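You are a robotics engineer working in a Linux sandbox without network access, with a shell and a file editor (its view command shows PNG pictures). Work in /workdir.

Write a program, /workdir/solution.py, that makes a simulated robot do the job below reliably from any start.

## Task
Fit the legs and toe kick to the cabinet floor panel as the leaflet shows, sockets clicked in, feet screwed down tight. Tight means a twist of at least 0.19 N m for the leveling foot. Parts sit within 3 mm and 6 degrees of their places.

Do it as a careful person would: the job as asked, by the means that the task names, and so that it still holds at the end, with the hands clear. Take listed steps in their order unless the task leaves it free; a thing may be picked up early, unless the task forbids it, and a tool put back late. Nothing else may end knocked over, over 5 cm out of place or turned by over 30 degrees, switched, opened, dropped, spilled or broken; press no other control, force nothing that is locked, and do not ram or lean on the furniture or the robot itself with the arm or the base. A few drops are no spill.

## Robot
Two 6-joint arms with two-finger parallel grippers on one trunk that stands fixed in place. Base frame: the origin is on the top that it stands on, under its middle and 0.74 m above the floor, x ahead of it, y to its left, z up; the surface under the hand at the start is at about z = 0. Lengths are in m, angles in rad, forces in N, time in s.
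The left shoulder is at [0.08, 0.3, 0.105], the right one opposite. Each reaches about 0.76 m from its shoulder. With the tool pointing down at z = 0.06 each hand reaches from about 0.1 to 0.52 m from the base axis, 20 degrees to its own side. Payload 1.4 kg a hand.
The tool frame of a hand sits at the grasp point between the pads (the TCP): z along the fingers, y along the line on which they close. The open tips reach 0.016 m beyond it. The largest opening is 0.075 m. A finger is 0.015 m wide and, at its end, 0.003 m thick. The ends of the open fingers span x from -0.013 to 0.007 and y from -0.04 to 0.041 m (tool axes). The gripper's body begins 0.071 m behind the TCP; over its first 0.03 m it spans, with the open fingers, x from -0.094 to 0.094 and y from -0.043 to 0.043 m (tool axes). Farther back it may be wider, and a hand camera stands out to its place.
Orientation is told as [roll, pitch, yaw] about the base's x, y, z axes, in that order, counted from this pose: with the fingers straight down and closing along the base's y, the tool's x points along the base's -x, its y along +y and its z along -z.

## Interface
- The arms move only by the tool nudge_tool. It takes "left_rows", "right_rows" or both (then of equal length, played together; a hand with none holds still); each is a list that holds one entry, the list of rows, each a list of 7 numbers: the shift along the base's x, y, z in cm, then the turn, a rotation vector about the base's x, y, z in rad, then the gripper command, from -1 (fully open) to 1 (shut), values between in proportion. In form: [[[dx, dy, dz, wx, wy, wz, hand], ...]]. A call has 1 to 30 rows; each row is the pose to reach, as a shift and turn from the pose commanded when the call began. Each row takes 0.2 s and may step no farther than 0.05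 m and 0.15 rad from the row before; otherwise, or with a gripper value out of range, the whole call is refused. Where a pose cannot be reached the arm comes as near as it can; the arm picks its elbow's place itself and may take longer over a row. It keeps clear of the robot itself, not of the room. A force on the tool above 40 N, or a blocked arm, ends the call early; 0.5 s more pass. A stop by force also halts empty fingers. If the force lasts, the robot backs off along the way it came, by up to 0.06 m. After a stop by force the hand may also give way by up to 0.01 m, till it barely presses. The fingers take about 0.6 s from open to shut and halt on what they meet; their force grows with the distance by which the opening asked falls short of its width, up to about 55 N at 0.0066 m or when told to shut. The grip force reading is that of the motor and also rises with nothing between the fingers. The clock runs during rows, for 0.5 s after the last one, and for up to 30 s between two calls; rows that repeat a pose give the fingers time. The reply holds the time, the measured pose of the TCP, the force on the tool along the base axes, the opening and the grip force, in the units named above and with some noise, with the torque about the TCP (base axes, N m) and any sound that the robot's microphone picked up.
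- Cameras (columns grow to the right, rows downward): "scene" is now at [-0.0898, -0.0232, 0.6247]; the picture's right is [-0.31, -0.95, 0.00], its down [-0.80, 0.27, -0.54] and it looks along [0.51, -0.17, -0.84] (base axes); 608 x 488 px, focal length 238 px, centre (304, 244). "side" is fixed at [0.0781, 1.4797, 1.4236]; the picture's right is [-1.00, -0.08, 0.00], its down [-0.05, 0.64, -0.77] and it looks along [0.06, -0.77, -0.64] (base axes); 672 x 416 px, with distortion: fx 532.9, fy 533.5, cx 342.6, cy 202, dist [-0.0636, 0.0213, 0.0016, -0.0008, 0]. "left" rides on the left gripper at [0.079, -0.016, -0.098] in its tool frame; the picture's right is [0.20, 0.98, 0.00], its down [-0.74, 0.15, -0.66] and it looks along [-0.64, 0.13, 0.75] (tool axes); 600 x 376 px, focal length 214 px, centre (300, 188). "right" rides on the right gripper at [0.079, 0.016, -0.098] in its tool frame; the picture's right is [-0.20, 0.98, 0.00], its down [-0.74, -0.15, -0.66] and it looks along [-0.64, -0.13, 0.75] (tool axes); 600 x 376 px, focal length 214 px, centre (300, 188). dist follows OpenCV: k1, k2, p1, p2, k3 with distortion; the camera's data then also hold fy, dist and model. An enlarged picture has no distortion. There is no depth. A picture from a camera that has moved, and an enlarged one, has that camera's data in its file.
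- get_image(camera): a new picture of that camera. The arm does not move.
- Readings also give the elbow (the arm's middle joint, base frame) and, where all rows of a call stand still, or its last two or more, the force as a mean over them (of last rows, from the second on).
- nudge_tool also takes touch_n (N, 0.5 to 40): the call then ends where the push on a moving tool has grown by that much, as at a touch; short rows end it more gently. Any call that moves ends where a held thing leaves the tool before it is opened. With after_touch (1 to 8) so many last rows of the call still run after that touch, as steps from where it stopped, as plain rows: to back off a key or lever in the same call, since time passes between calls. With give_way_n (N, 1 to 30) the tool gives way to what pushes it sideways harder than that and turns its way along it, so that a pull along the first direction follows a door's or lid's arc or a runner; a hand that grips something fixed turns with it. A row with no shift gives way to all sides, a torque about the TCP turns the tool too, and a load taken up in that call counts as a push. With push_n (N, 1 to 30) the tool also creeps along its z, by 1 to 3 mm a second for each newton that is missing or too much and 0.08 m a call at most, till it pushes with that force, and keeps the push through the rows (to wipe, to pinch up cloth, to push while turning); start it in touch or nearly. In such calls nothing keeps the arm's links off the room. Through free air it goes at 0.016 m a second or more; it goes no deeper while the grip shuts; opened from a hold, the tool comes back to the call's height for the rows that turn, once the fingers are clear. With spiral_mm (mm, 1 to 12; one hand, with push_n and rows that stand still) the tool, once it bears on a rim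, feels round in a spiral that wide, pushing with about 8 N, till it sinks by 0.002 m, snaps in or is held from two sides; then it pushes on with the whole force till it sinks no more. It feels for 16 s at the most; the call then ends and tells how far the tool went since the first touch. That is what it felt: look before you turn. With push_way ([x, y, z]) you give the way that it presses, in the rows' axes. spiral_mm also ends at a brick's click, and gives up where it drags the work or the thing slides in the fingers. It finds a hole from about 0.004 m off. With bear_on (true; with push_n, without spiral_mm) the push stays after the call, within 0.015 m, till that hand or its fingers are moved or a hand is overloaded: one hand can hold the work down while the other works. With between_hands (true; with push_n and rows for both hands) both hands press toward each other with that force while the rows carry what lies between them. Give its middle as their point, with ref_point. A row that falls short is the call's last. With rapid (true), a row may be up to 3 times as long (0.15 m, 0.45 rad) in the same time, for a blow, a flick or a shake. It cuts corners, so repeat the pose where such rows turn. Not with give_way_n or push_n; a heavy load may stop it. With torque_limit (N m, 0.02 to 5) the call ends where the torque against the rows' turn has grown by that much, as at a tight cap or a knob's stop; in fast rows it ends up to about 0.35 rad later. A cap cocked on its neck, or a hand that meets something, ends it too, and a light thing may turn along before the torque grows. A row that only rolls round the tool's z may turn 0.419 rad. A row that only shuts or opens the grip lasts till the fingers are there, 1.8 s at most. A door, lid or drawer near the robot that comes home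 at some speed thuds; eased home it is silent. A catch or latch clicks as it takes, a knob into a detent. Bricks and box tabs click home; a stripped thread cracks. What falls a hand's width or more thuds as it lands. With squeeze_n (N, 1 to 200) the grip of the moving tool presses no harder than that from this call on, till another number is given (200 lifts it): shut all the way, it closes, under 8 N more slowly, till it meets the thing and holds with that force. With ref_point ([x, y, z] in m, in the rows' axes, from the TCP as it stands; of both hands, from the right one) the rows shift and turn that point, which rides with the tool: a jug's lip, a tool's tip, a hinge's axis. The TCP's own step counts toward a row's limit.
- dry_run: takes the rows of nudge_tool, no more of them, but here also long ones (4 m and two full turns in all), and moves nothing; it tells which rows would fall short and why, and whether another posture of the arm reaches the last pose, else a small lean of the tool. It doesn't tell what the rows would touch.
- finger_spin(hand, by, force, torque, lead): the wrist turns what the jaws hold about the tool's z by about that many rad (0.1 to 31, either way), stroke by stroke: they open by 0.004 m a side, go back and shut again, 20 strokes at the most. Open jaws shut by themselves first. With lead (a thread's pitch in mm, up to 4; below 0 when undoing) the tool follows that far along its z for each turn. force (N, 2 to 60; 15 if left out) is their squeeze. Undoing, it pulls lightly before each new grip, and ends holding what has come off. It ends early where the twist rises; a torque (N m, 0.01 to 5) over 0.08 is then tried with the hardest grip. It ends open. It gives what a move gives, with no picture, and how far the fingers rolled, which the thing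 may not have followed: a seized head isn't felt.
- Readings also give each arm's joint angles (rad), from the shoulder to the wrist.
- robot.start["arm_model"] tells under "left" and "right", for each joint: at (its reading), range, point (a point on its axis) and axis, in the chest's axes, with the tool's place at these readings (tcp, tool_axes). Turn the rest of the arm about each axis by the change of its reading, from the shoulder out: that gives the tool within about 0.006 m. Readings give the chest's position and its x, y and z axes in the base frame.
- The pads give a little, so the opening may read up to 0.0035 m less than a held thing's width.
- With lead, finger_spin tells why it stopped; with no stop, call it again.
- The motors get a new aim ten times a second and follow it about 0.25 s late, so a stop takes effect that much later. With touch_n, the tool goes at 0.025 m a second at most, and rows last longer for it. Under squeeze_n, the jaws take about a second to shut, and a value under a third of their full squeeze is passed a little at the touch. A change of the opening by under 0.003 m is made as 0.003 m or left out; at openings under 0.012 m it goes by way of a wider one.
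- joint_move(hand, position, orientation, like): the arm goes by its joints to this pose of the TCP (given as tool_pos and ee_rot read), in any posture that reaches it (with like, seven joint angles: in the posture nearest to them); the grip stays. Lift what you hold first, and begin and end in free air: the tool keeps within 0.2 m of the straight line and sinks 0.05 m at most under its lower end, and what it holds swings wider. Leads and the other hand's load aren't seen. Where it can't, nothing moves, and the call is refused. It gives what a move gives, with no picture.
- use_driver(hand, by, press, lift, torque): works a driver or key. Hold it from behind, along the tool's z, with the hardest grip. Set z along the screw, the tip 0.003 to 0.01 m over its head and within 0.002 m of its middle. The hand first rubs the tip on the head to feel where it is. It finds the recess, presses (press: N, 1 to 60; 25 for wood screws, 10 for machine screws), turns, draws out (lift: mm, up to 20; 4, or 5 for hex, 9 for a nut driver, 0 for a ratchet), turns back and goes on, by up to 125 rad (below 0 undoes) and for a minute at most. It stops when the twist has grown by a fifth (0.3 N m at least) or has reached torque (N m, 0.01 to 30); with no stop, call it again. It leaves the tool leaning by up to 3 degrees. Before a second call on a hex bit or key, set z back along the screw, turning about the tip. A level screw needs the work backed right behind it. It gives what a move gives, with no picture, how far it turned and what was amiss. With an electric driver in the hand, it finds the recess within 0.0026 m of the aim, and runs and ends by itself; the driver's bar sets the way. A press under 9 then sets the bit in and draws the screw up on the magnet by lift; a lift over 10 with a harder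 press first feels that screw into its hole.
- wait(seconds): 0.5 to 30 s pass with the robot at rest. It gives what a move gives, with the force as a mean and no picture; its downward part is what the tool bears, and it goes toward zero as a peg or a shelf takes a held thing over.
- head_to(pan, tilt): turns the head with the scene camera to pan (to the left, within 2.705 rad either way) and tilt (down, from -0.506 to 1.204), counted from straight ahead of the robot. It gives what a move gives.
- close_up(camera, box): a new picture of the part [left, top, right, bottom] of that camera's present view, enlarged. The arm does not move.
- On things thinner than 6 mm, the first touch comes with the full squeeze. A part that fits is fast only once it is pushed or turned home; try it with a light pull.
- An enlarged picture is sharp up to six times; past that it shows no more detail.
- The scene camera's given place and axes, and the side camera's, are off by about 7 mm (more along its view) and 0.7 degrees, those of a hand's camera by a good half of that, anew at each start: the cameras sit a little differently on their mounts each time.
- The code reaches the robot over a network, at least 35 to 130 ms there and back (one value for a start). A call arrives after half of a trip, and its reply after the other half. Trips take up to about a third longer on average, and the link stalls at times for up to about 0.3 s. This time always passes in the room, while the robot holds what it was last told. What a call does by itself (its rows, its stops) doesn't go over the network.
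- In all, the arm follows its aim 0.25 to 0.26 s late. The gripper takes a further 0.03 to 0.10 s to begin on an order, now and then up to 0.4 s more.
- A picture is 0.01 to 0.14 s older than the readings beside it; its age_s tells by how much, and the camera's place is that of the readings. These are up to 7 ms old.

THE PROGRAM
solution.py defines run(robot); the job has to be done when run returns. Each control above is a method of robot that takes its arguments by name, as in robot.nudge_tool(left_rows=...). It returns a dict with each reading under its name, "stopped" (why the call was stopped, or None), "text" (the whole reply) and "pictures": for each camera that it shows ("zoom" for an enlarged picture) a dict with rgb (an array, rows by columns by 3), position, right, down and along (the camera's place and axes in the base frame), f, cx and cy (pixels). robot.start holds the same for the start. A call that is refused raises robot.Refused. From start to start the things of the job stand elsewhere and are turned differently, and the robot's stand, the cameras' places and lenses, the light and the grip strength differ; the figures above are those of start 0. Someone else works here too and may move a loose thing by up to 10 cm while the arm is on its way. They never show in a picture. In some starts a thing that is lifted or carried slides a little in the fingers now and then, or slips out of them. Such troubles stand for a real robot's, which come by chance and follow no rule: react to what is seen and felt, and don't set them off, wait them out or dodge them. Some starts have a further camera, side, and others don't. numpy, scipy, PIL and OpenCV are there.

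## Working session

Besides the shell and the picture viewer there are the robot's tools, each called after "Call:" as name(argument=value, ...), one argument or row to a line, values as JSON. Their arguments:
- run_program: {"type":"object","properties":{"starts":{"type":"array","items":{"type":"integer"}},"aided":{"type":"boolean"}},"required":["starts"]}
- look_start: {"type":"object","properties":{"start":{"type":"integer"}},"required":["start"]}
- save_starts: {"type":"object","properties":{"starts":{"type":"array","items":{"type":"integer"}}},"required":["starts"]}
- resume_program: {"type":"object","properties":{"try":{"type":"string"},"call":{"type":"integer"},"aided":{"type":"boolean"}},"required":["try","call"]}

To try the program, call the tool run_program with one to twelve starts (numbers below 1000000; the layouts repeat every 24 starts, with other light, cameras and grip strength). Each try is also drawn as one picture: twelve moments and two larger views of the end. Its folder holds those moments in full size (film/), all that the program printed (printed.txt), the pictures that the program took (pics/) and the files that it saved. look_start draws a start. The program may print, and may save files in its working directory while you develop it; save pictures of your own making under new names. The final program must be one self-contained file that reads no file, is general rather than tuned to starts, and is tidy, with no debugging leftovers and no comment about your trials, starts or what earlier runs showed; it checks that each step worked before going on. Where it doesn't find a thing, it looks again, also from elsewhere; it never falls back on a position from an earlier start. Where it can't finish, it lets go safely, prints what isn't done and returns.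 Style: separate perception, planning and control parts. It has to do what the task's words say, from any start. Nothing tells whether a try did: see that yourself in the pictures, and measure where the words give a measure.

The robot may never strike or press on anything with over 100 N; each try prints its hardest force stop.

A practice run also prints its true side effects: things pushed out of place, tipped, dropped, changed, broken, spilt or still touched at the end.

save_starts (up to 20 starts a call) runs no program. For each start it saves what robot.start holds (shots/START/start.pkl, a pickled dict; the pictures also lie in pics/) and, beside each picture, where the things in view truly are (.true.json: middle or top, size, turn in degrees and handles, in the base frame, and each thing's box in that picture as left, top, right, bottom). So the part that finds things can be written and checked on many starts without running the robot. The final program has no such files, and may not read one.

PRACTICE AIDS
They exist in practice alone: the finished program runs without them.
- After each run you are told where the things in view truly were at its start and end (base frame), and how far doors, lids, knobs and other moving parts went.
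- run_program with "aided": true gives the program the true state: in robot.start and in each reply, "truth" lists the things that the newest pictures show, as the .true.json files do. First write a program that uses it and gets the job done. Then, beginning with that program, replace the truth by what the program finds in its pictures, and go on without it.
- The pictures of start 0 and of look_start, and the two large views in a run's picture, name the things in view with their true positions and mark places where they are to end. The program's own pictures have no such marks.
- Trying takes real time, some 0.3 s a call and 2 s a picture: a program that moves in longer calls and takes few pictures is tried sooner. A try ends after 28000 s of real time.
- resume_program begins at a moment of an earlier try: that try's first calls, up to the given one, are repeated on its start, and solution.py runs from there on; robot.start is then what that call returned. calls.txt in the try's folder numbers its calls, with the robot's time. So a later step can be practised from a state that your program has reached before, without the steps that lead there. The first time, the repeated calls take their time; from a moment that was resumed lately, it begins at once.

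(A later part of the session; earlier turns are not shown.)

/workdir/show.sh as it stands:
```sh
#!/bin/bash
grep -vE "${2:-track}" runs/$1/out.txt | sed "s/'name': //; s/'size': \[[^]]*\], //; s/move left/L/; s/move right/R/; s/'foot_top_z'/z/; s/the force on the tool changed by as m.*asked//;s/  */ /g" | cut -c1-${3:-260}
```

View /workdir/runs/049_start110/film.png

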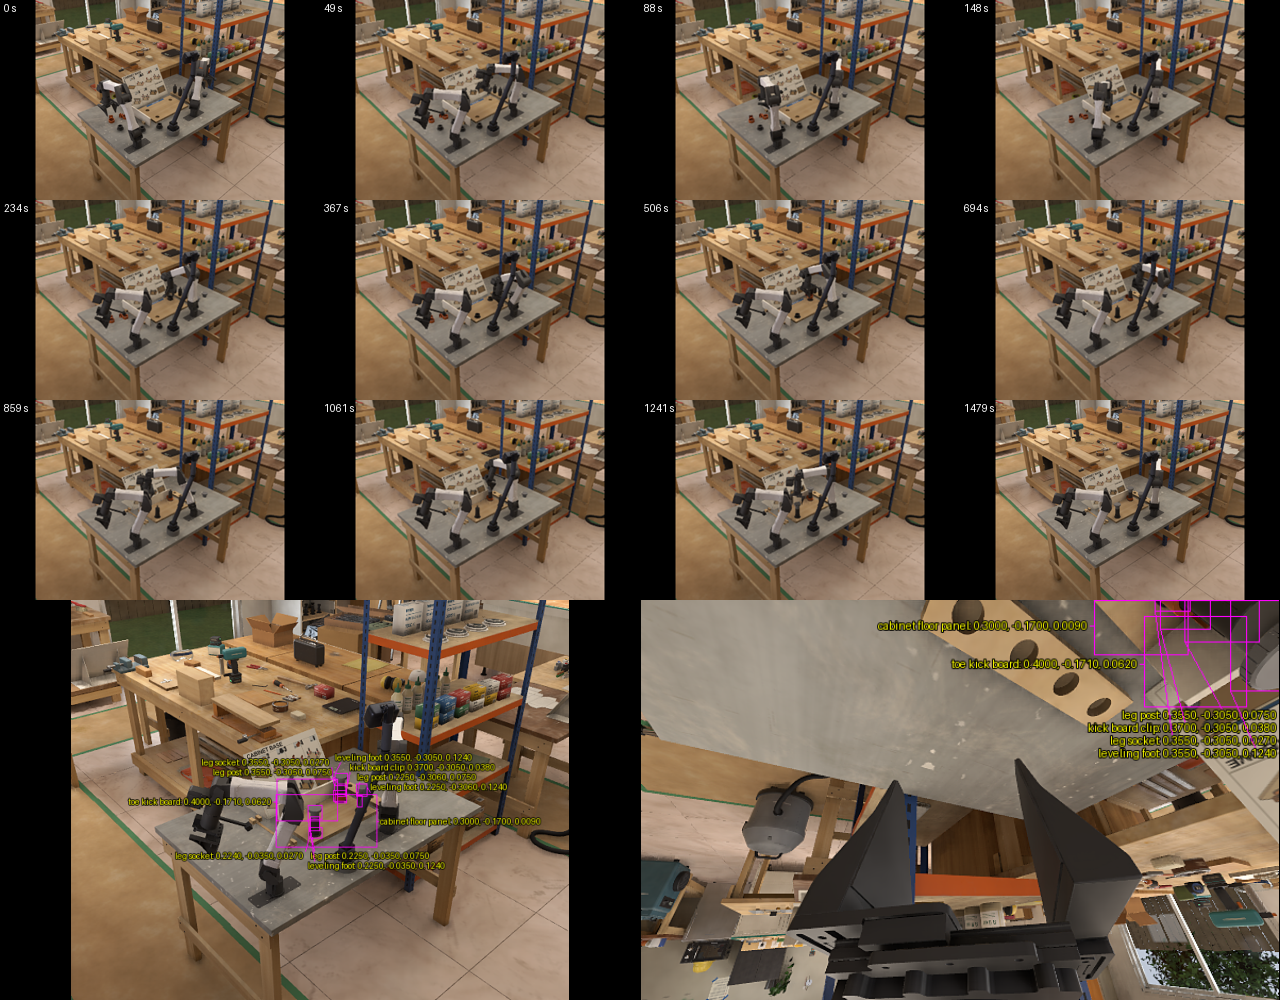

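```bash
cd /workdir; grep -il crack runs/04*/out.txt; grep -h "heard" runs/049_*/out.txt | grep -o 'heard.*' | cut -c1-60 | sed 's/[0-9.]\+//g' | sort | uniq -c; ./show.sh 049_start107 'track' 230 | sed -n '/^\[732 /,/^\[757 /p'
```

```text
     96 heard: snap
[732 1768s] R t 1259.1 tool [ 128.5 -234.8 76.8] lead [ 5 79 87 -179 -3 7] F [-0.6, -0.2, -5.7] T [0.06, -0.14, 0.01] w 0.0528 
[733 1770s] R t 1261.1 tool [ 113.7 -148.1 135.6] lead [-214 344 45 16 246 -801] F [3.2, -1.6, -2.1] T [0.13, -0.1, 0.07] w 0.0528 
[734 1772s] R t 1262.7 tool [181.7 -78.6 192.6] lead [ 15 -227 309 -22 126 -534] F [-1.0, -1.8, -4.1] T [0.12, -0.15, 0.08] w 0.0528 
[735 1773s] R t 1263.9 tool [261.5 -84.8 212.8] lead [183 -48 100 95 -15 -53] F [-5.7, 0.5, -5.0] T [0.02, 0.04, -0.01] w 0.0528 
[736 1774s] R t 1264.9 tool [ 225.8 -111.2 203.4] lead [ 20 145 -132 -79 -59 72] F [2.6, 2.0, 2.7] T [0.15, -0.03, -0.09] w 0.0528 
[737 1775s] R t 1265.9 tool [ 226.2 -118. 190. ] lead [ 37 53 -94 57 16 -98] F [3.7, 1.9, 3.7] T [-0.12, 0.01, 0.06] w 0.0528 
[740 1780s] R t 1269.5 tool [ 227.1 -117.2 168.3] lead [ -58 -3 -47 41 -100 -84] F [2.6, 0.2, 3.0] T [-0.06, 0.09, 0.01] w 0.0528 
[741 1783s] R t 1272.7 tool [ 226.5 -116.2 170.7] lead [ 1 -3 12 -16 1 3] F [2.6, 0.6, 2.0] T [-0.02, 0.11, -0.02] w 0.0528 
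[744 1788s] R t 1276.7 tool [ 227.2 -112.1 167.4] lead [-10 12 -26 37 9 -8] F [4.1, 0.0, 9.7] T [-0.2, 0.1, 0.01] w 0.0528 
[744 1788s] at [ 0.76 5.58 3.48 36.74 -20.3 7.26]
[745 1792s] R t 1278.1 tool [ 226.2 -111.9 166.5] lead [ -9 -5 40 -34 12 -5] F [-2.1, -2.4, 3.4] T [0.14, -0.04, 0.02] w 0.0528 
[745 1792s] at [-0.91 4.91 2.54 13.34 0.59 5.74]
[746 1804s] R t 1283.5 tool [ 225.2 -114.5 166.4] lead [21 31 5 19 66 26] F [0.0, -2.0, 4.6] T [0.1, -0.02, 0.04] w 0.0528 
[746 1804s] at [-1.94 2.39 2.5 15.88 -0.12 4.22]
[746 1804s] at [-1.94 2.39 2.5 15.88 -0.12 4.22]
[747 1806s] R t 1284.5 tool [ 224.2 -113.8 173.1] lead [-2 21 34 7 72 -1] F [-1.0, -2.7, -5.0] T [0.12, -0.09, 0.06] w 0.0528 
[750 1811s] R t 1288.4 tool [ 226.5 -116.2 168.4] lead [ -8 -9 -12 9 -26 -16] F [2.5, 1.0, 2.4] T [-0.03, 0.02, -0.04] w 0.0528 
[753 1817s] R t 1292.2 tool [ 227.4 -110.4 167.2] lead [ -1 12 -26 42 22 -4] F [1.5, -0.3, 7.1] T [-0.19, 0.04, -0.01] w 0.0528 
[753 1817s] at [ 1.62 7.34 3.95 39.81 -21.44 4.66]
[754 1820s] R t 1293.6 tool [ 227.4 -109.4 166.2] lead [-17 -10 43 -23 5 -21] F [-2.9, -2.6, 3.7] T [0.05, -0.04, 0.04] w 0.0528 
[754 1820s] at [ 1.02 7.34 2.93 11.6 -5.05 -0.89]
[755 1833s] R t 1299.0 tool [ 226.2 -114.6 166. ] lead [29 33 3 18 65 33] F [1.8, 0.7, 4.8] T [0.04, 0.04, 0.08] w 0.0528 
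[755 1833s] at [-0.31 2.34 2.77 15.65 -1.05 2.23]
[755 1833s] at [-0.31 2.34 2.77 15.65 -1.05 2.23]
[756 1835s] R t 1300.2 tool [ 225.1 -114.1 171.6] lead [ 3 15 34 10 71 4] F [2.0, 1.5, 1.1] T [-0.05, 0.06, -0.02] w 0.0528 
[758 1837s] MOVED leveling foot 0.55 [ 0.59 -2.49 -3.04 -68.68 -28.26 35.54]
[759 1840s] R t 1303.9 tool [ 226.2 -114.8 171.2] lead [ 30 10 -45 28 54 -10] F [-0.1, -1.2, 1.1] T [-0.02, 0.15, 0.05] w 0.0528 
[760 1843s] R t 1307.1 tool [ 226.5 -116.1 172.2] lead [ 3 -2 4 -12 -3 3] F [0.7, -0.2, 0.7] T [-0.03, 0.04, 0.02] w 0.0528 
[763 1849s] R t 1311.0 tool [ 229.9 -114.4 167.5] lead [ 4 7 -32 42 6 -10] F [2.4, -0.1, 6.3] T [-0.16, 0.05, -0.02] w 0.0528 
[763 1849s] at [ 3.55 2.57 1.79 26.78 -18.29 -2.91]
[764 1852s] R t 1312.5 tool [ 229.6 -115. 166.6] lead [ 0 -11 35 -26 3 0] F [-1.4, -2.8, 3.8] T [0.0, -0.02, 0.02] w 0.0528 
[764 1852s] at [ 2.74 1.35 0.88 8.34 -5.09 -1.07]
[765 1864s] R t 1317.9 tool [ 227.1 -115.5 166.6] lead [ 8 29 9 18 61 14] F [-0.5, -0.5, 4.4] T [0.05, -0.01, 0.04] w 0.0528 
[765 1864s] at [ 0.11 0.79 0.82 8.41 -1.48 4.54]
[765 1864s] at [ 0.11 0.79 0.82 8.41 -1.48 4.54]
[766 1866s] R t 1318.8 tool [ 227.9 -115.5 175.1] lead [ 6 8 53 -4 67 8] F [-3.4, 0.7, -4.5] T [0.02, -0.1, -0.04] w 0.0528 
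[769 1871s] R t 1322.6 tool [ 227.6 -116.8 172.7] lead [ -4 -2 -11 8 -16 -10] F [2.5, -0.2, 2.1] T [0.01, 0.07, 0.01] w 0.0528 
[771 1873s] MOVED leveling foot 0.52 [ 0.18 -0.9 -1.64 -29.23 -5.6 4.83]
[772 1877s] R t 1326.6 tool [ 230. -112.2 167.6] lead [ 13 2 -41 50 45 3] F [3.8, 0.8, 6.2] T [-0.13, 0.04, -0.04] w 0.0528 
[772 1877s] at [ 3.2 5.53 1.27 31.77 -9.09 -0.92]
[773 1880s] R t 1328.0 tool [ 228.4 -111.9 166.4] lead [ -7 -9 31 -22 9 -6] F [-2.0, -1.4, 4.2] T [0.05, -0.01, 0.05] w 0.0528 
[773 1880s] at [ 1.43 5.17 0.02 13.17 -2.82 2.65]
[774 1893s] R t 1333.5 tool [ 226.4 -114.1 165.5] lead [15 28 4 17 67 25] F [-0.4, -1.2, 5.8] T [-0.01, 0.08, 0.1] w 0.0528 
[774 1893s] at [-0.83 2.89 -0.84 11.64 3.43 7.58]
[774 1893s] at [-0.83 2.89 -0.84 11.64 3.43 7.58]
[775 1895s] R t 1334.5 tool [ 225.1 -115.2 175.4] lead [ 3 13 53 -18 69 8] F [-2.6, -0.2, -5.1] T [0.0, -0.08, -0.09] w 0.0528 
[778 1899s] R t 1338.2 tool [ 227.4 -117.5 172.9] lead [ 2 5 -15 11 -25 4] F [0.7, 0.3, 1.3] T [-0.04, 0.08, 0.05] w 0.0528 
[781 1905s] R t 1342.1 tool [ 226.6 -112.3 167.6] lead [-14 17 -37 45 10 -16] F [-0.2, -1.6, 4.0] T [-0.12, -0.01, 0.01] w 0.0528 
[781 1905s] at [ 0.01 5.62 1.87 32.75 -20.65 1.57]
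[782 1908s] R t 1343.5 tool [ 225.8 -112.1 166.9] lead [-14 1 31 -20 3 -14] F [-1.8, -1.9, 3.4] T [0.06, -0.05, 0.05] w 0.0528 
[782 1908s] at [ -1.11 4.97 1.16 10.94 -10.16 2.27]
[783 1919s] R t 1348.9 tool [ 226.5 -115.7 166.6] lead [26 27 9 17 63 28] F [-0.9, 0.1, 4.1] T [0.07, -0.02, 0.02] w 0.0528 
[783 1919s] at [-0.72 1.4 0.88 11.71 -2.96 0.37]
[783 1919s] at [-0.72 1.4 0.88 11.71 -2.96 0.37]
[784 1922s] R t 1349.9 tool [ 225.4 -116.2 173.6] lead [ 6 13 42 0 68 5] F [-0.6, 0.5, -2.1] T [0.02, -0.01, -0.06] w 0.0528 
[786 1923s] MOVED leveling foot 0.52 [ 0.11 -0.79 -1.65 -27.91 -4.56 3.33]
[786 1923s] SETBACK the leveling foot doesn't go in 
[787 1924s] R t 1351.3 tool [ 223.5 -115.3 178.4] lead [-4 3 -1 -8 6 -2] F [0.0, -1.0, -2.9] T [0.07, -0.1, 0.05] w 0.0528 
[787 1924s] checkpoint 787 []
[788 1933s] R t 1356.5 tool [ 214.1 -131.1 214. ] lead [ 91 301 -135 159 47 154] F [2.4, 0.9, 2.8] T [-0.02, 0.15, -0.09] w 0.0528 
[789 1936s] R t 1360.3 tool [ 248.2 -324.4 119.1] lead [ 208 -300 31 -42 -657 2179] F [-4.7, -1.8, -4.8] T [0.1, -0.12, -0.01] w 0.0528 
[790 1939s] R t 1362.5 tool [ 236.8 -380.2 76.7] lead [-112 -49 -294 94 -300 813] F [2.8, 2.5, 2.3] T [0.01, 0.07, -0.11] w 0.0528 
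[793 1943s] R t 1366.0 tool [ 239.4 -379.8 44. ] lead [ -6 -61 -97 154 -4 -10] F [-1.0, -0.9, 2.0] T [-0.04, 0.08, 0.0] w 0.0528 
[794 1946s] R t 1369.1 tool [ 241.2 -382.5 40.9] lead [ -2 -5 -11 20 -22 -1] F [-1.2, 0.8, 8.1] T [0.13, 0.24, -0.04] w 0.0528 
[795 1947s] R t 1370.3 tool [ 239.7 -382.9 36.6] lead [ -2 11 4 -20 -20 -2] F [-1.4, 0.5, 3.0] T [-0.1, 0.08, 0.02] w 0.0748 
[796 1948s] R t 1371.7 tool [ 237.2 -383.6 72.6] lead [ -3 91 101 -203 -23 1] F [-1.9, -1.5, -4.3] T [0.04, -0.1, -0.02] w 0.0748 
[796 1948s] CARRY right leveling foot [ 0.24 -0.38 0. ] [ 0.23 -0.12 0.11] True 2.158152672376578 [ -8.72 -18.71 -49.48]
[797 1949s] R t 1373.2 tool [ 221.4 -382.4 97.2] lead [ 326 170 119 -125 372 101] F [0.6, 2.7, -2.9] T [-0.08, -0.1, -0.1] w 0.0748 
[798 1950s] R t 1374.8 tool [ 236. -386.4 79.7] lead [ 408 -42 -19 138 418 -112] F [0.4, 1.7, 1.7] T [-0.04, 0.07, -0.01] w 0.0748 
[801 1952s] R t 1376.7 tool [ 236.9 -384.4 77.3] lead [ -25 45 -29 84 -67 -375] F [0.2, -3.2, 2.6] T [0.09, 0.09, 0.14] w 0.0748 
[802 1954s] R t 1379.7 tool [ 237.5 -384.6 57.9] lead [ -5 -11 -69 79 -7 -2] F [-0.2, -1.0, 2.8] T [0.01, 0.1, -0.01] w 0.0748 
[804 1956s] R t 1383.0 tool [ 237.5 -385.2 38.8] lead [ 1 -14 -58 73 0 0] F [0.3, 0.3, 4.0] T [0.05, 0.13, -0.01] w 0.0748 
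[804 1956s] pick miss [-0.25 -0.51 0.26 -1.14 -3.38 -0.83] [-0.8 -0. 2.85 -1.56 0.25 0.72]
[805 1958s] R t 1384.7 tool [ 237.6 -385.1 38.4] lead [ 3 10 4 -11 2 6] F [0.2, -0.4, 4.4] T [0.06, 0.08, 0.0] w 0.0528 
[805 1958s] gripped 0.0528 0.054
[806 1959s] R t 1385.9 tool [ 237.4 -385. 75. ] lead [ 1 30 142 -179 -1 2] F [0.0, 0.8, -3.4] T [-0.07, -0.11, -0.04] w 0.0528 
[807 1962s] R t 1388.5 tool [ 235.3 -139.8 223.4] lead [-1305 -129 632 -282 -307 -682] F [1.1, -2.9, -3.5] T [0.1, -0.04, 0.1] w 0.0528 
[808 1963s] R t 1389.5 tool [ 224.3 -124.8 193.9] lead [ 0 -71 -43 14 87 -96] F [0.5, -0.9, 2.5] T [-0.1, 0.0, 0.08] w 0.0528 
[811 1968s] R t 1393.2 tool [ 223.1 -122.5 168.5] lead [ -2 16 -96 70 0 12] F [1.7, 2.5, 3.0] T [-0.09, 0.07, -0.03] w 0.0528 
[812 1971s] R t 1396.4 tool [ 224.3 -121.3 170.4] lead [ 0 -11 16 -18 -4 -3] F [1.3, 2.7, 2.3] T [-0.07, 0.06, -0.06] w 0.0528 
[813 1975s] R t 1399.6 tool [ 223.2 -119.7 171.7] lead [ -4 -10 11 -17 2 2] F [4.2, 2.4, 3.8] T [-0.11, 0.06, 0.01] w 0.0528 
[816 1980s] R t 1403.7 tool [ 223.9 -120.8 157.8] lead [ 0 0 -56 38 -4 3] F [2.6, 2.4, 3.6] T [-0.06, 0.06, 0.02] w 0.0528 
[816 1980s] at [-0.15 -0.31 -8.09 0.69 0.24 -2.03]
[816 1980s] at [-0.15 -0.31 -8.09 0.69 0.24 -2.03]
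[816 1980s] at [-0.15 -0.31 -8.09 0.69 0.24 -2.03]
[817 1983s] R t 1405.1 tool [ 224.3 -121.4 151.3] lead [ 2 -4 -27 13 -1 -2] F [0.8, 2.4, 3.9] T [-0.16, 0.11, -0.04] w 0.0528 
[818 1988s] R t 1407.3 tool [ 223.3 -121.3 150.6] lead [ -1 -10 7 -19 0 -2] F [0.1, 1.1, 8.0] T [-0.01, 0.05, 0.02] w 0.0528 
[818 1988s] true None
[818 1988s] true None
[819 1991s] R t 1408.5 tool [ 224. -121.2 151. ] lead [ 3 22 27 36 3 -1] F [-0.2, -0.2, 1.5] T [-0.01, 0.01, -0.02] w 0.0528 
[820 1993s] R t 1409.5 tool [ 224.1 -121.2 151.3] lead [ 2 7 7 8 1 -1] F [0.7, 0.5, 2.2] T [-0.06, 0.05, -0.01] w 0.0528 
[820 1993s] pushed 7 [-0.03 -0.72 0.41 0.77 0.34 -2.84] 
[821 1995s] R t 1410.7 tool [ 224. -121.2 151.3] lead [ 1 0 2 -1 0 -2] F [1.7, 2.4, 1.5] T [0.0, 0.02, -0.02] w 0.0748 
[822 1996s] R t 1411.9 tool [ 222.7 -122.9 191. ] lead [ 6 -17 174 -149 4 3] F [-1.9, -1.7, -4.7] T [0.12, -0.07, -0.01] w 0.0748 
[823 1997s] FITTED leveling foot [ 0.16 0.01 0.09 -9.59 5.41 0.84]
[824 1999s] R t 1415.2 tool [ 229.6 -121. 169.9] lead [ 73 -132 36 -215 336 1447] F [-2.8, 0.8, -1.8] T [-0.03, -0.05, -0.1] w 0.0719 
[826 2001s] R t 1416.6 tool [ 229. -122.5 152.4] lead [ -6 10 -84 66 -8 -11] F [-1.8, 2.0, 1.0] T [-0.07, 0.02, -0.08] w 0.0719 
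[827 2003s] R t 1417.8 tool [ 228.6 -122.1 151.5] lead [-7 -1 1 -9 -8 -7] F [2.0, 1.2, 1.9] T [-0.06, 0.04, -0.01] w 0.0528 
[828 2017s] R t 1422.8 tool [ 222.6 -114.9 149.7] lead [ -158 18 -21 20 -686 -2933] F [-0.1, -4.8, -0.2] T [0.1, -0.04, 0.15] w 0.0528 
[828 2017s] turned 2.79 h 9.4 0.15 0.03 
[829 2019s] R t 1423.8 tool [ 222.5 -115.3 149.8] lead [3 6 5 3 3 8] F [0.1, -0.6, -1.1] T [0.04, 0.03, 0.02] w 0.0719 
[830 2022s] R t 1428.6 tool [ 229.3 -122.2 147.9] lead [ 154 12 -28 21 680 2929] F [-2.2, -1.1, -3.6] T [0.03, -0.07, -0.11] w 0.0719 
[831 2023s] foot False 8.454605702780228
[832 2026s] R t 1430.8 tool [ 229.8 -121.4 148.5] lead [ -4 5 -12 10 -6 -5] F [-3.5, -1.5, -0.4] T [0.03, -0.1, -0.02] w 0.0528 
[833 2038s] R t 1435.8 tool [ 221.8 -116.4 146.8] lead [ -157 12 -21 15 -684 -2927] F [-0.2, -3.4, -0.1] T [0.04, -0.02, 0.14] w 0.0528 
[833 2038s] turned 2.79 h 8.5 0.14 0.01 
[834 2040s] R t 1436.8 tool [ 222.5 -116.6 149.6] lead [ 7 13 2 2 1 8] F [-1.8, -2.4, -1.5] T [0.01, 0.0, -0.05] w 0.0719 
[835 2043s] R t 1441.6 tool [ 229.6 -121.9 148.3] lead [ 158 14 -25 21 684 2935] F [-1.1, 0.5, -1.4] T [-0.06, -0.02, -0.13] w 0.0719 
[836 2043s] foot False 7.027895350758068
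[837 2046s] R t 1443.6 tool [ 229.6 -121.9 148.3] lead [ -4 10 -13 11 -7 -5] F [-2.2, -1.1, 0.4] T [0.04, -0.1, -0.01] w 0.0528 
[838 2059s] R t 1448.6 tool [ 221.3 -116.2 146.6] lead [ -160 12 -19 12 -686 -2929] F [-0.9, -4.2, -0.2] T [0.06, -0.02, 0.14] w 0.0528 
[838 2059s] turned 2.79 h 7.0 0.14 0.0 
[839 2060s] R t 1449.7 tool [ 221.6 -116. 148.1] lead [ 1 15 0 4 -1 5] F [-0.1, -4.0, -3.0] T [0.05, 0.01, 0.02] w 0.0719 
[840 2064s] R t 1454.5 tool [ 229.4 -121.8 146.1] lead [ 154 11 -25 21 680 2929] F [-3.0, -2.0, -2.5] T [-0.04, -0.01, -0.05] w 0.0719 
[841 2064s] foot False 5.673452742706725
[842 2068s] R t 1456.5 tool [ 229.7 -121.8 146.5] lead [ -2 8 -14 10 -6 -4] F [-3.0, -1.1, -0.1] T [0.05, -0.11, 0.04] w 0.0528 
[843 2079s] R t 1461.5 tool [ 221.3 -116.2 145. ] lead [ -158 13 -20 13 -684 -2927] F [0.3, -3.4, -0.5] T [0.0, -0.02, 0.17] w 0.0528 
[843 2079s] turned 2.79 h 5.7 0.17 0.03 
[844 2081s] R t 1462.4 tool [ 222.2 -115.5 146.6] lead [ 2 11 3 3 -1 10] F [-1.4, -3.5, -2.4] T [0.09, -0.01, 0.04] w 0.0719 
[845 2084s] R t 1467.2 tool [ 229.7 -122.2 144.4] lead [ 156 12 -27 23 679 2931] F [-1.2, -1.1, -1.5] T [-0.05, -0.12, -0.09] w 0.0719 
[846 2085s] foot False 4.343910370622303
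[847 2088s] R t 1469.3 tool [ 229.4 -122.2 144.2] lead [ -3 7 -14 9 -7 -4] F [-2.3, -1.1, 0.0] T [0.04, -0.04, 0.0] w 0.0531 
[848 2100s] R t 1474.3 tool [ 221.4 -115.7 142.9] lead [ -159 9 -20 12 -684 -2933] F [-0.8, -5.4, -0.5] T [0.07, -0.02, 0.12] w 0.0531 
[848 2100s] turned 2.79 h 4.3 0.12 -0.02 
[849 2101s] R t 1475.4 tool [ 222.8 -114.9 144.7] lead [ 5 9 2 8 3 11] F [-0.9, -2.6, -2.6] T [0.08, 0.01, 0.03] w 0.0719 
[850 2104s] R t 1480.2 tool [ 229.2 -121.9 143.9] lead [ 155 12 -23 20 680 2927] F [-4.2, -2.5, -4.4] T [0.07, -0.07, -0.08] w 0.0719 
[851 2105s] foot False 3.1087917542631933
[852 2108s] R t 1482.2 tool [ 229.4 -121.2 144.3] lead [ -4 8 -12 9 -6 -6] F [-2.6, -1.7, -1.3] T [0.06, -0.12, 0.0] w 0.0531 
[853 2119s] R t 1487.4 tool [ 222.3 -115.7 142.7] lead [ -154 9 -15 11 -682 -2927] F [2.6, -1.2, 3.8] T [0.01, 0.01, 0.12] w 0.0531 
[853 2119s] turned 2.79 h 3.1 0.12 -0.02 
[854 2121s] R t 1488.4 tool [ 222.3 -116.9 143. ] lead [ 7 10 0 1 0 12] F [-2.7, -5.6, -4.1] T [0.13, -0.04, 0.06] w 0.0719 
[855 2124s] R t 1493.2 tool [ 229. -122.2 142.8] lead [ 157 17 -28 22 684 2933] F [-3.6, -2.0, -4.6] T [0.04, -0.16, -0.1] w 0.0719 
[856 2124s] foot False 1.7268091335372744
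[857 2126s] R t 1494.7 tool [ 229.4 -121.9 142.9] lead [ -3 7 -11 5 -7 -2] F [-3.0, -1.3, -0.5] T [0.03, -0.09, -0.05] w 0.0531 
[858 2129s] R t 1495.8 tool [ 228.8 -121.5 142.5] lead [ -7 27 -31 61 -17 -199] F [1.5, 0.6, 3.4] T [0.02, 0.05, 0.12] w 0.0531 
[858 2129s] turned 0.2 h 1.7 0.12 -0.02 
[859 2131s] R t 1496.8 tool [ 228.2 -121.8 142.8] lead [ -6 32 -21 63 -23 -206] F [2.9, 3.0, 5.0] T [-0.07, 0.0, 0.09] w 0.0531 
[859 2131s] turned 0.4 h 1.7 0.09 -0.04 
[860 2134s] R t 1497.8 tool [ 226.6 -122.2 142.6] lead [ -11 31 -21 59 -38 -207] F [5.9, 2.7, 4.8] T [-0.05, 0.1, 0.16] w 0.0531 
[860 2134s] turned 0.6 h 1.7 0.16 0.04 
[861 2136s] R t 1498.8 tool [ 226.3 -122.5 142.4] lead [ -6 23 -13 47 -40 -192] F [3.2, 2.1, 4.2] T [-0.01, 0.06, 0.15] w 0.0531 
[861 2136s] turned 0.8 h 1.7 0.15 0.02 
[862 2138s] R t 1499.8 tool [ 225.6 -122.2 142.4] lead [ -7 15 -5 35 -49 -193] F [4.3, 2.3, 4.5] T [-0.07, 0.08, 0.18] w 0.0531 
[862 2138s] turned 1.0 h 1.7 0.18 0.04 
[863 2141s] R t 1500.8 tool [ 224.4 -121.3 142.2] lead [ -12 7 2 23 -58 -190] F [3.6, 2.0, 3.3] T [-0.06, 0.06, 0.13] w 0.0531 
[863 2141s] turned 1.2 h 1.7 0.13 -0.01 
[864 2143s] R t 1501.8 tool [ 224. -120.9 142.3] lead [ -11 -3 12 7 -61 -190] F [3.8, 2.0, 2.8] T [-0.09, -0.01, 0.15] w 0.0531 
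[864 2143s] turned 1.4 h 1.7 0.15 0.01 
[865 2146s] R t 1502.8 tool [ 223. -120.9 141.9] lead [ -8 0 9 1 -57 -186] F [0.5, -2.0, 1.2] T [0.09, -0.04, 0.18] w 0.0531 
[865 2146s] turned 1.6 h 1.7 0.18 0.04 
[866 2148s] R t 1503.8 tool [ 221.4 -120.1 141.6] lead [ -15 2 7 -6 -63 -194] F [-0.4, -2.5, 0.0] T [0.02, 0.01, 0.14] w 0.0531 
[866 2148s] turned 1.8 h 1.7 0.14 0.0 
[867 2151s] R t 1504.8 tool [ 221.5 -119.4 141.4] lead [ -8 -1 10 -14 -49 -179] F [-0.2, -2.9, -0.6] T [-0.01, 0.04, 0.22] w 0.0531 
[867 2151s] turned 2.0 h 1.7 0.22 0.08 
[868 2153s] R t 1505.8 tool [ 221.8 -118. 141.7] lead [ -7 -14 22 -29 -41 -167] F [0.0, -3.6, -0.3] T [0.0, -0.07, 0.31] w 0.0531 
[868 2153s] turned 2.2 h 1.7 0.31 0.17 
[869 2156s] R t 1506.8 tool [ 222. -117.9 141.4] lead [ 2 -2 10 -13 -17 -97] F [-0.1, -3.2, 0.3] T [-0.12, -0.02, 0.41] w 0.0531 
[869 2156s] turned 2.34 h 1.7 0.41 0.27 
[870 2158s] R t 1507.6 tool [ 221.9 -117.3 141.5] lead [ 3 6 3 5 -2 -14] F [-0.1, -3.4, -0.3] T [0.0, 0.05, 0.45] w 0.0531 
[870 2158s] turned 2.4 h 1.7 0.45 0.31 
[871 2159s] R t 1508.6 tool [ 221.3 -117.1 141.2] lead [ 4 11 -3 14 6 22] F [-1.6, -3.8, -5.3] T [0.08, -0.02, 0.07] w 0.0719 
[872 2162s] R t 1512.8 tool [ 229.4 -122.9 140.4] lead [ 149 -52 33 -108 640 2511] F [-3.5, -1.9, -3.8] T [-0.01, -0.07, -0.06] w 0.0719 
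[873 2163s] foot True 0.7929704190201836
[874 2163s] R t 1514.1 tool [ 229.2 -123.3 161.1] lead [ 0 11 63 -62 -10 -8] F [-4.9, -1.6, -4.8] T [0.05, -0.09, -0.04] w 0.0719 
[874 2163s] checkpoint 874 []
[875 2164s] R t 1515.1 tool [ 228.5 -124. 177.9] lead [ 5 14 50 -49 0 3] F [-2.4, 0.4, -1.5] T [0.03, 0.01, -0.09] w 0.0719 
[876 2167s] R t 1520.5 tool [ 189.5 -452.1 199.8] lead [ 1616 297 -150 135 -362 -1460] F [3.1, -1.4, 4.3] T [0.12, 0.01, 0.09] w 0.0719 
```

```bash
cd /workdir; ./show.sh 049_start108 'track|move|turned|true' 170 | sed -n '/CARRY.*board/,/CARRY.*foot/p' | head -90; ./show.sh 049_start105 'track|move|turned|true' 170 | grep -B14 -A12 SETBACK
```

```text
[250 577s] CARRY left kick board clip [ 0.42 0.28 -0. ] [ 0.34 -0.03 0.02] True 8.22937427615491 [ -1.75 -9.9 -19.95]
[254 582s] spin kick board clip 12 [0.73 0. ]
[257 587s] pick miss [ 0.35 0.1 0.2 -2.5 -6.34 -1.32] [ 0.02 -0.22 6.24 -0.85 -7.59 0.12]
[258 589s] gripped 0.046 0.049
[270 621s] at [ 0.79 -0.74 -1.08 1.79 1.01 3.06]
[271 624s] at [ 0.2 -0.76 -1.88 3.99 1.32 1.46]
[272 635s] at [ 0.29 1.99 -15.04 18.86 8.92 1.1 ]
[276 646s] pushed 12 [ 0.61 0.7 -0.64 -2.16 -3.93 1.14] 
[280 650s] spin kick board clip 0.0 [0.71 0. ]
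[280 650s] FITTED kick board clip [ 0.24 -0.04 -0.21 -0.4 -0.98 -9.52]
[280 650s] checkpoint 280 []
[280 651s] CARRY left kick board clip [ 0.41 0.17 -0. ] [ 0.1 -0.1 0. ] False 11.632980670136952 [0. 0. 0.]
[285 655s] spin kick board clip 0.0 [0.77 0. ]
[288 660s] pick miss [-0.67 -0.16 2.27 -2.71 -5.57 3.05] [ 0.05 -0.25 6.2 -0.58 -5.58 0.85]
[289 663s] pick miss [ 0.34 -0.7 -2.13 -3.74 -0.5 -1.8 ] [ 0.29 -0.74 4.71 -2.45 -5.83 -0.06]
[290 665s] gripped 0.0476 0.049
[301 684s] CARRY right kick board clip [ 0.1 -0.1 0. ] [ 0.34 -0.3 0.02] True 6.793677346726471 [ 0. 0. -20.]
[305 691s] spin kick board clip 0.0 [0.82 0. ]
[308 696s] pick miss [-0.35 1.14 0.24 4.5 0.15 5.23] [-0.39 0.65 2.77 3.62 0.45 0.49]
[309 698s] gripped 0.0456 0.049
[319 717s] at [-0.51 -0.61 -0.18 -4.68 -3.94 1.82]
[320 719s] at [-0.71 -1. -0.68 -4.64 -3.94 0.81]
[321 729s] at [-1.17 0.81 -1.04 2.1 -0.03 2.77]
[321 729s] at [-1.17 0.81 -1.04 2.1 -0.03 2.77]
[329 746s] at [-0.94 -1.21 -1.32 -2.71 1.84 1.73]
[330 748s] at [-1.18 -1.58 -1.7 -2.03 3.72 -0.3 ]
[331 757s] at [-0.12 -0.63 -6.92 -1.04 1.18 -2.3 ]
[335 766s] pushed 12 [ 0.63 -0.07 0. 0.85 -0.5 0.46] 
[339 770s] spin kick board clip 0.0 [0.81 0. ]
[339 770s] FITTED kick board clip [ 0.15 -0.49 -0.67 4.25 10.78 -2.2 ]
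[339 770s] checkpoint 339 []
[339 770s] CARRY right leg post [ 0.41 -0.43 0. ] [ 0.34 -0.03 0.02] True 1.2935617139456637 [ -5.24 -19.54 -29.69]
[346 779s] pick miss [ 0.08 -0.78 3.47 -3.09 -8.62 -1.66] [-0.65 -0.33 2.11 -0.64 1.85 -3.4 ]
[347 782s] pick miss [-0.95 1.56 0.48 -2.34 -2.18 6.23] [-1.31 0.76 2.45 -1.81 0.75 -0.28]
[348 783s] gripped 0.0348 0.036
[351 787s] spin leg post 0 
[360 809s] at [ 0.81 0.49 -9.4 2.94 -1. -1.26]
[360 809s] at [ 0.81 0.49 -9.4 2.94 -1. -1.26]
[360 809s] at [ 0.81 0.49 -9.4 2.94 -1. -1.26]
[364 822s] pushed 12 [ 0.1 1.77 0.71 4.47 -2.38 0.99] 
[367 826s] FITTED leg post [ 0.03 -0.14 -0.31 -7.73 -5.26 0.57]
[367 826s] checkpoint 367 []
[367 826s] CARRY right leg post [ 0.34 -0.43 0. ] [ 0.34 -0.3 0.02] True 1.777908349518012 [-0.87 -9.97 -9.97]
[374 836s] pick miss [-0.14 0.81 2.6 1.95 -9.79 -1.89] [-0.83 0.66 1.58 0.59 4.1 -1.45]
[375 838s] pick miss [ 1.34 -0.52 3.36 -4.66 -8.6 0.83] [ 0.1 0.3 3.94 -1.75 -0.2 -1.04]
[376 840s] pick miss [-0.04 -0.09 1.37 -1.46 -2.13 1.34] [ 0.08 0.24 4.9 -2.48 -1.26 -0.37]
[377 842s] gripped 0.0344 0.036
[380 845s] spin leg post 0 
[390 867s] at [ 0.52 -0.06 -6.93 1.27 -2.39 -0.07]
[390 867s] at [ 0.52 -0.06 -6.93 1.27 -2.39 -0.07]
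[390 867s] at [ 0.52 -0.06 -6.93 1.27 -2.39 -0.07]
[394 876s] pushed 12 [ 0.24 0.79 0.44 1.31 -2.7 1.63] 
[397 880s] FITTED leg post [-0.13 0.28 0. 0.64 -2.72 0.1 ]
[397 880s] checkpoint 397 []
[397 880s] CARRY right leg post [ 0.27 -0.43 0. ] [ 0.21 -0.03 0.02] True 1.539619247996578 [ -6.98 -19.18 -39.59]
[404 889s] pick miss [ 0.83 0.44 3.65 -3.72 -10.99 3.05] [-0.29 0.39 2.64 2.33 4.97 -0.53]
[405 891s] pick miss [ 0.76 -0.29 0.19 0.11 -2.44 1.97] [0.24 0.19 2.77 2.38 3.75 0.45]
[406 893s] gripped 0.0348 0.036
[409 897s] spin leg post 3 
[419 921s] at [ 0.13 0.43 -6.8 3.38 1.48 -0.09]
[419 921s] at [ 0.13 0.43 -6.8 3.38 1.48 -0.09]
[419 921s] at [ 0.13 0.43 -6.8 3.38 1.48 -0.09]
[423 932s] pushed 12 [-1.17 1.12 0.91 5.61 1.77 2.08] 
[426 936s] FITTED leg post [ 0.42 0.05 0.08 4.48 -7.03 1.04]
[426 936s] checkpoint 426 []
[430 936s] CARRY right leg post [ 0.2 -0.42 0. ] [ 0.21 -0.3 0.02] True 3.5500288709843453 [ -1.75 -9.9 -19.95]
[441 949s] pick miss [ 0.5 0.43 2.08 -3.12 -8.46 3.89] [-0.33 0.23 1.92 -1.85 1.96 -0.17]
[442 950s] gripped 0.0352 0.036
[445 954s] spin leg post 3 
[455 975s] at [ 0.47 0.04 -8.38 -0.65 -0.82 -4.02]
[455 975s] at [ 0.47 0.04 -8.38 -0.65 -0.82 -4.02]
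[455 975s] at [ 0.47 0.04 -8.38 -0.65 -0.82 -4.02]
[459 987s] pushed 12 [ 0.39 -0.44 0.31 -2.03 -2.12 -4.04] 
[462 991s] FITTED leg post [-0.15 0.12 -0.14 -4.03 -1.66 0.33]
[462 991s] checkpoint 462 []
[462 991s] CARRY right toe kick board [0.35 0.08 0. ] [ 0.39 -0.17 0.03] True 3.4127061758977355 [-15.69 -15.69 -89. ]
[477 1015s] pick miss [-0.19 0.88 -0.59 -6.47 1.48 1.92] [ -1.03 0.05 -6.03 -15.06 14.22 0.87]
[478 1016s] gripped 0.0116 0.012
[490 1057s] at [-1.1 0.15 -8.76 -3.02 7.8 -2.85]
[490 1057s] at [-1.1 0.15 -8.76 -3.02 7.8 -2.85]
[490 1057s] at [-1.1 0.15 -8.76 -3.02 7.8 -2.85]
[494 1076s] pushed 8 [ -1.14 -2.48 -4.42 -13.68 9.31 -4.69] 
[496 1086s] lined up [-0.52 -0.9 0. ]
[498 1094s] lined up [-0.78 -0.4 0. ]
[507 1105s] FITTED toe kick board [-0.04 1.47 -1.8 -1.49 58.2 -1.23]
[507 1105s] SETBACK the toe kick board doesn't sit in its place 
[507 1105s] checkpoint 507 []
[507 1105s] CARRY right toe kick board [ 0.38 -0.17 0.02] [ 0.38 -0.17 0.03] True 2.9796199607448415 [-15.69 15.69 89. ]
[515 1115s] pick miss [-0.83 0.22 1.08 0.07 -2.72 -0.9 ] [-1.14 0.41 5.57 1.8 -7.46 -1.12]
[516 1118s] gripped 0.0116 0.012
[203 492s] spin kick board clip 0.0 [0.44 0. ]
[206 497s] pick miss [ 0.52 -1.62 2.36 -9.39 -3.85 -4.41] [-0.4 -0.56 5.39 -1.01 -0.46 -4.2 ]
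[207 499s] pick miss [ 0.42 0.33 1.4 -0.81 -7.04 7.73] [-0.11 -0.33 6.37 -1.41 -3.98 -0.34]
[208 500s] gripped 0.0459 0.049
[219 526s] at [ 0.78 -0.88 -0.96 -1.06 0.13 -1.81]
[220 529s] at [-0.85 -1.11 -1.6 2.26 1.22 -3.75]
[221 539s] at [ 0.25 1.83 -12.32 13.69 7.11 8.77]
[225 548s] pushed 12 [ 1.66 0.45 -0.35 2.51 1.21 3.49] 
[229 553s] MOVED kick board clip 0.6 [ 0.77 -0.35 0.1 6.79 -22.66 -8.82]
[229 553s] spin kick board clip 0.0 [0.57 0. ]
[229 553s] FITTED kick board clip [ 0.7 -0.38 -0.29 1.62 -2.64 2.02]
[229 553s] checkpoint 229 []
[229 555s] CARRY left kick board clip [ 0.46 0.1 -0. ] [0.18 0.14 0. ] False 13.475745366112564 [ -0. -0. -140.]
[234 561s] spin kick board clip 164 [0.71 0. ]
[234 561s] SETBACK no hand can do this with the kick board clip 
[234 561s] checkpoint 234 []
[234 563s] CARRY left kick board clip [ 0.46 0.11 -0. ] [0.18 0.14 0. ] False 14.762092265768267 [ 1.75 -9.9 19.95]
[237 566s] spin kick board clip 0.0 [0.75 0. ]
[240 571s] pick miss [ 1.46 -0.34 3.28 0.47 -8.79 -1.46] [ 0.97 0.32 3.42 0.29 -0.3 -0.44]
[241 573s] pick miss [ 1.56 -0.74 3.38 -3.61 -8.79 -1.15] [ 2.07 -0.2 5.78 -1.52 -4.7 -1.02]
[242 575s] pick miss [-1.24 0.62 -1.06 3.13 0.13 3.32] [ 1.2 0.23 5.04 0.05 -4.63 0.64]
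[243 576s] gripped 0.0462 0.049
[251 592s] CARRY right kick board clip [0.18 0.14 0. ] [ 0.3 -0.35 0.02] True 8.650617421937676 [ 1.75 -9.9 19.95]
[256 601s] spin kick board clip 0.0 [0.73 0. ]
[259 606s] pick miss [-0.33 0.41 2.26 4.77 0.69 -1.12] [-0.28 0.92 8.53 8.79 -1.64 -1.33]
[260 609s] pick miss [ 0.61 0.33 -0.44 5.01 -1.56 -3.24] [ 0.15 1.15 8.22 11.3 -2.42 -2.95]
[261 610s] gripped 0.0462 0.049
```

```bash
cd /workdir; for s in 100 101 102 103 104 105 106 107 108 109 110 111; do echo == $s; ./show.sh 049_start$s 'track|move|turned|true' 150 | sed -n '/CARRY [a-z]* toe kick/,/CARRY.*foot/p' | grep -E 'pushed|lined|FITTED|MOVED'; done; ./show.sh 049_start110 'track|turned|true' 200 | grep -B8 -A22 SETBACK
```

```text
== 100
[395 847s] pushed 8 [-1.55 -1.54 -4.19 -4.11 7.94 -0.54] 
[397 855s] lined up [-0.75 -0.15 0. ]
[405 864s] FITTED toe kick board [ 0.36 1.03 -2.35 -0.3 56.32 0.29]
== 101
[450 984s] pushed 8 [-1.12 -2.67 -3.29 -8.12 6.81 -1.95] 
[452 993s] lined up [-0.35 0.5 0. ]
[462 1006s] FITTED toe kick board [-0.49 0.14 -1.96 -1.85 57.9 -0.87]
== 102
[408 913s] pushed 8 [-0.06 -2.17 -2.3 -5.52 -2.97 -4.5 ] 
[410 920s] lined up [ 0.69 -1.05 0. ]
[412 928s] lined up [ 0.55 -0.6 0. ]
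[423 942s] FITTED toe kick board [ 0.04 -0.35 -2.12 -0.53 53.48 0.88]
== 103
[415 887s] pushed 8 [-0.27 -1.44 -2.28 -4.2 2.88 -2.08] 
[417 895s] lined up [ 0.51 -0.37 0. ]
[427 906s] FITTED toe kick board [ 0.03 0.81 -2.21 -0.58 55.77 -0.7 ]
== 104
[422 918s] pushed 8 [ 0.03 2.85 9.69 8.61 -8.73 0.97] 
[423 919s] MOVED toe kick board 0.51 [ 0.08 -6.55 0.78 -117.18 -1.74 -10. ]
[429 956s] pushed 12 [ 1.41 1.71 -3.99 3.43 4.53 -0.9 ] 
[431 969s] lined up [ 0.38 -1.04 0. ]
[433 984s] lined up [0.32 0.03 0. ]
[441 997s] FITTED toe kick board [ 1.31 -1.29 -2.6 -0.26 55.44 -0.46]
== 105
[443 982s] pushed 8 [ 0.35 -0.02 10.06 2.29 -16.74 -3.15] 
[450 1020s] pushed 12 [-0.11 4.02 -3.32 12.31 3.85 4.18] 
[452 1031s] lined up [-0.09 0.49 0. ]
[461 1043s] FITTED toe kick board [ 0.32 -0.06 -2.19 1.41 57.73 0.27]
== 106
[431 1023s] pushed 8 [ -0.89 -1.79 20.03 4.4 -24.69 -3.12] 
[438 1059s] pushed 12 [ 1.45 -8.15 -3.51 -23.7 -2.45 -3.45] 
[440 1070s] lined up [ 0.16 -0.66 0. ]
[450 1084s] FITTED toe kick board [ 0.3 -0.87 -2.52 0.82 60.45 1.22]
== 107
[377 903s] pushed 8 [-0.52 -0.81 -3.48 2.85 5.87 -4.59] 
[379 914s] lined up [-1.6 3.19 0. ]
[381 925s] lined up [-0.79 0.52 0. ]
[391 939s] FITTED toe kick board [-0. -1.02 -1.98 -0.95 54.74 1.59]
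== 108
[494 1076s] pushed 8 [ -1.14 -2.48 -4.42 -13.68 9.31 -4.69] 
[496 1086s] lined up [-0.52 -0.9 0. ]
[498 1094s] lined up [-0.78 -0.4 0. ]
[507 1105s] FITTED toe kick board [-0.04 1.47 -1.8 -1.49 58.2 -1.23]
[531 1157s] pushed 8 [ -0.66 -5.32 -6.15 -20.14 6.07 -5.75] 
[533 1165s] lined up [-0.41 0.19 0. ]
[543 1176s] FITTED toe kick board [ 0.39 -2.03 -2.44 0.27 59.35 4.35]
[565 1230s] pushed 8 [ -0.6 -2.08 -4.24 -10.98 7.36 0.51] 
[567 1240s] lined up [-0.65 0.13 -0. ]
[576 1252s] FITTED toe kick board [-0.61 1.86 -1.74 -0.15 52.23 3.15]
[597 1301s] pushed 8 [ 0.11 -3.79 -5.5 -12.24 7.95 -3.51] 
[599 1311s] lined up [-0.77 -1.36 -0. ]
[601 1322s] lined up [-0.74 0.07 -0. ]
[611 1336s] FITTED toe kick board [ 0.08 -1.1 -2.28 -1.32 57.12 0.68]
== 109
[427 932s] pushed 8 [-2.24 -2.12 -3.49 -7.25 9.67 -1.07] 
[429 940s] lined up [-0.56 0.06 0. ]
[439 951s] FITTED toe kick board [-1.18 1.62 -1.85 -1.16 56.58 -1.12]
[461 1008s] pushed 8 [ -0.25 -9.44 -5.12 -22.63 5.22 -3.95] 
[463 1018s] lined up [ 0.6 -1.16 0. ]
[465 1029s] lined up [ 1.09 -0.26 0. ]
[473 1039s] FITTED toe kick board [-0.42 0.33 -2.09 -1.49 58.8 1. ]
== 110
[431 964s] pushed 8 [-1.4 -1.13 -1.51 12.71 14.44 2.26] 
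[433 973s] lined up [-0.99 0.27 0. ]
[442 985s] FITTED toe kick board [ 0.13 -0.65 -1.68 1.22 49.34 0.88]
== 111
[413 906s] pushed 8 [-1.8 -1.59 -1.88 -2.42 7.03 -2.89] 
[415 914s] lined up [-0.72 -0.24 0. ]
[423 924s] FITTED toe kick board [ 0.29 -1.6 -2.56 -0.16 57.08 -0.66]
[446 978s] pushed 8 [ -1.66 -4.8 -4.2 -19.97 7.64 -2.74] 
[448 988s] lined up [-0.38 -0.16 0. ]
[456 999s] FITTED toe kick board [ 0.36 -0.23 -2.33 -0.11 57.29 1.06]
[221 568s] L t 427.1 tool [405.2 156.2 49.7] lead [ 5 -4 -64 76 3 6] F [2.4, -1.6, 1.6] T [-0.06, 0.1, 0.0] w 0.0647 
[223 571s] L t 430.4 tool [406.9 157. 27.8] lead [ -1 -16 -56 77 -1 -4] F [0.1, -0.6, 1.8] T [0.04, 0.07, 0.02] w 0.0647 
[223 571s] pick miss [ 2.14 -0.31 5.18 -9.49 -12.52 2.39] [ 0.63 -0.3 4.61 0.74 -1.6 2.13]
[224 573s] L t 433.7 tool [405.3 157.3 24.4] lead [-3 6 3 -7 -4 -3] F [-0.5, 0.4, 2.5] T [0.04, 0.08, 0.0] w 0.0647 
[224 573s] pick miss [ 0.55 0.06 1.73 -1.9 -7.64 -0.55] [ 1.01 -0.26 5.83 -0.21 -5.42 1.85]
[225 575s] L t 435.4 tool [405.3 157.1 24. ] lead [ 0 12 7 -8 0 0] F [1.2, -0.8, 3.5] T [0.05, 0.04, -0.04] w 0.0469 
[225 575s] gripped 0.0469 0.049
[226 577s] L t 437.4 tool [405.1 157.3 62.1] lead [ 0 27 135 -168 1 1] F [-0.3, 1.3, -0.2] T [0.03, 0.0, -0.01] w 0.0 STOP row 4 (left hand): the held thing left the tool; the commanded p
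[226 577s] SETBACK stopped in row 4 (left hand): the held thing left the tool; the commanded pose is now the measured one 
[226 577s] LOST kick board clip 0.0
[227 578s] L t 438.6 tool [405. 157.4 62.2] lead [ 0 -1 2 -2 -1 0] F [-0.1, 0.9, 0.6] T [0.01, -0.07, 0.01] w 0.0201 
[227 578s] checkpoint 227 []
[228 580s] L t 441.1 tool [355.8 215.5 253.8] lead [ 212 867 -387 178 97 -504] F [3.0, -0.4, 5.1] T [0.06, 0.09, -0.05] w 0.0749 
[229 580s] L t 441.9 tool [355.6 215.5 253.7] lead [ 0 1 -1 0 0 0] F [-0.2, -0.7, -0.7] T [0.02, -0.04, 0.02] w 0.0749 ANCHOR 
[230 582s] try kick board clip q 0.77 n 110 s 0.1 d 0.36 [396 158 0] [0.29 0.93 0.51] 
[230 582s] FOUND kick board clip q 0.77 n 110 s 0.1 d 0.36 [396 158 0] True 
[230 582s] spin kick board clip 8 [0.96 0. ]
[230 582s] missing []
[230 584s] CARRY left kick board clip [ 0.4 0.16 -0. ] [ 0.1 -0.1 0. ] False 12.201293937892144 [0. 0. 0.]
[231 587s] L t 446.4 tool [393.3 158.2 70. ] lead [-253 -848 393 -181 -86 910] F [-7.0, 3.0, -1.9] T [-0.06, -0.06, 0.11] w 0.065 
[233 588s] spin kick board clip 0.0 [0.77 0. ]
[234 591s] L t 450.2 tool [393.4 156.4 49.2] lead [ -3 -6 -66 78 3 -5] F [0.1, -0.3, 2.4] T [0.01, 0.06, 0.0] w 0.065 
[236 594s] L t 453.5 tool [395. 156.5 24.3] lead [ 1 -18 -45 68 2 3] F [0.0, 0.0, 2.6] T [0.01, 0.07, 0.0] w 0.065 
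[236 594s] pick miss [ 1.42 -0.38 1.53 -4.37 -4.89 -1.77] [ 0.99 -0.58 6.8 -4.58 -5.75 -0.63]
[237 596s] L t 455.2 tool [394.8 156.5 23. ] lead [ 1 11 9 -9 3 3] F [0.6, 0.3, 2.8] T [0.07, 0.05, -0.02] w 0.0479 
[237 596s] gripped 0.0479 0.049
[238 598s] L t 456.7 tool [394.7 156.3 61.4] lead [ 2 24 141 -172 4 5] F [0.1, 0.6, -2.7] T [-0.02, -0.08, -0.02] w 0.0479 
[239 602s] L t 459.6 tool [401. 174.7 164.4] lead [ 26 293 -28 -72 -188 -794] F [2.7, -1.7, 0.0] T [-0.1, -0.04, -0.11] w 0.0479 
[240 605s] L t 462.1 tool [205.3 -51.6 143.2] lead [-713 -42 -58 143 266 142] F [-0.3, 3.2, 0.3] T [0.04, 0.03, 0.05] w 0.0479 
[241 607s] L t 463.5 tool [ 98.8 -79.8 92.3] lead [-268 -86 -43 -58 8 -500] F [1.5, -2.0, 2.6] T [-0.05, -0.04, -0.08] w 0.0479 
[242 608s] L t 464.4 tool [ 99. -97.7 69.2] lead [-37 -96 85 13 -82 -15] F [-0.5, 9.9, -2.0] T [-0.08, 0.08, -0.07] w 0.0479 
```

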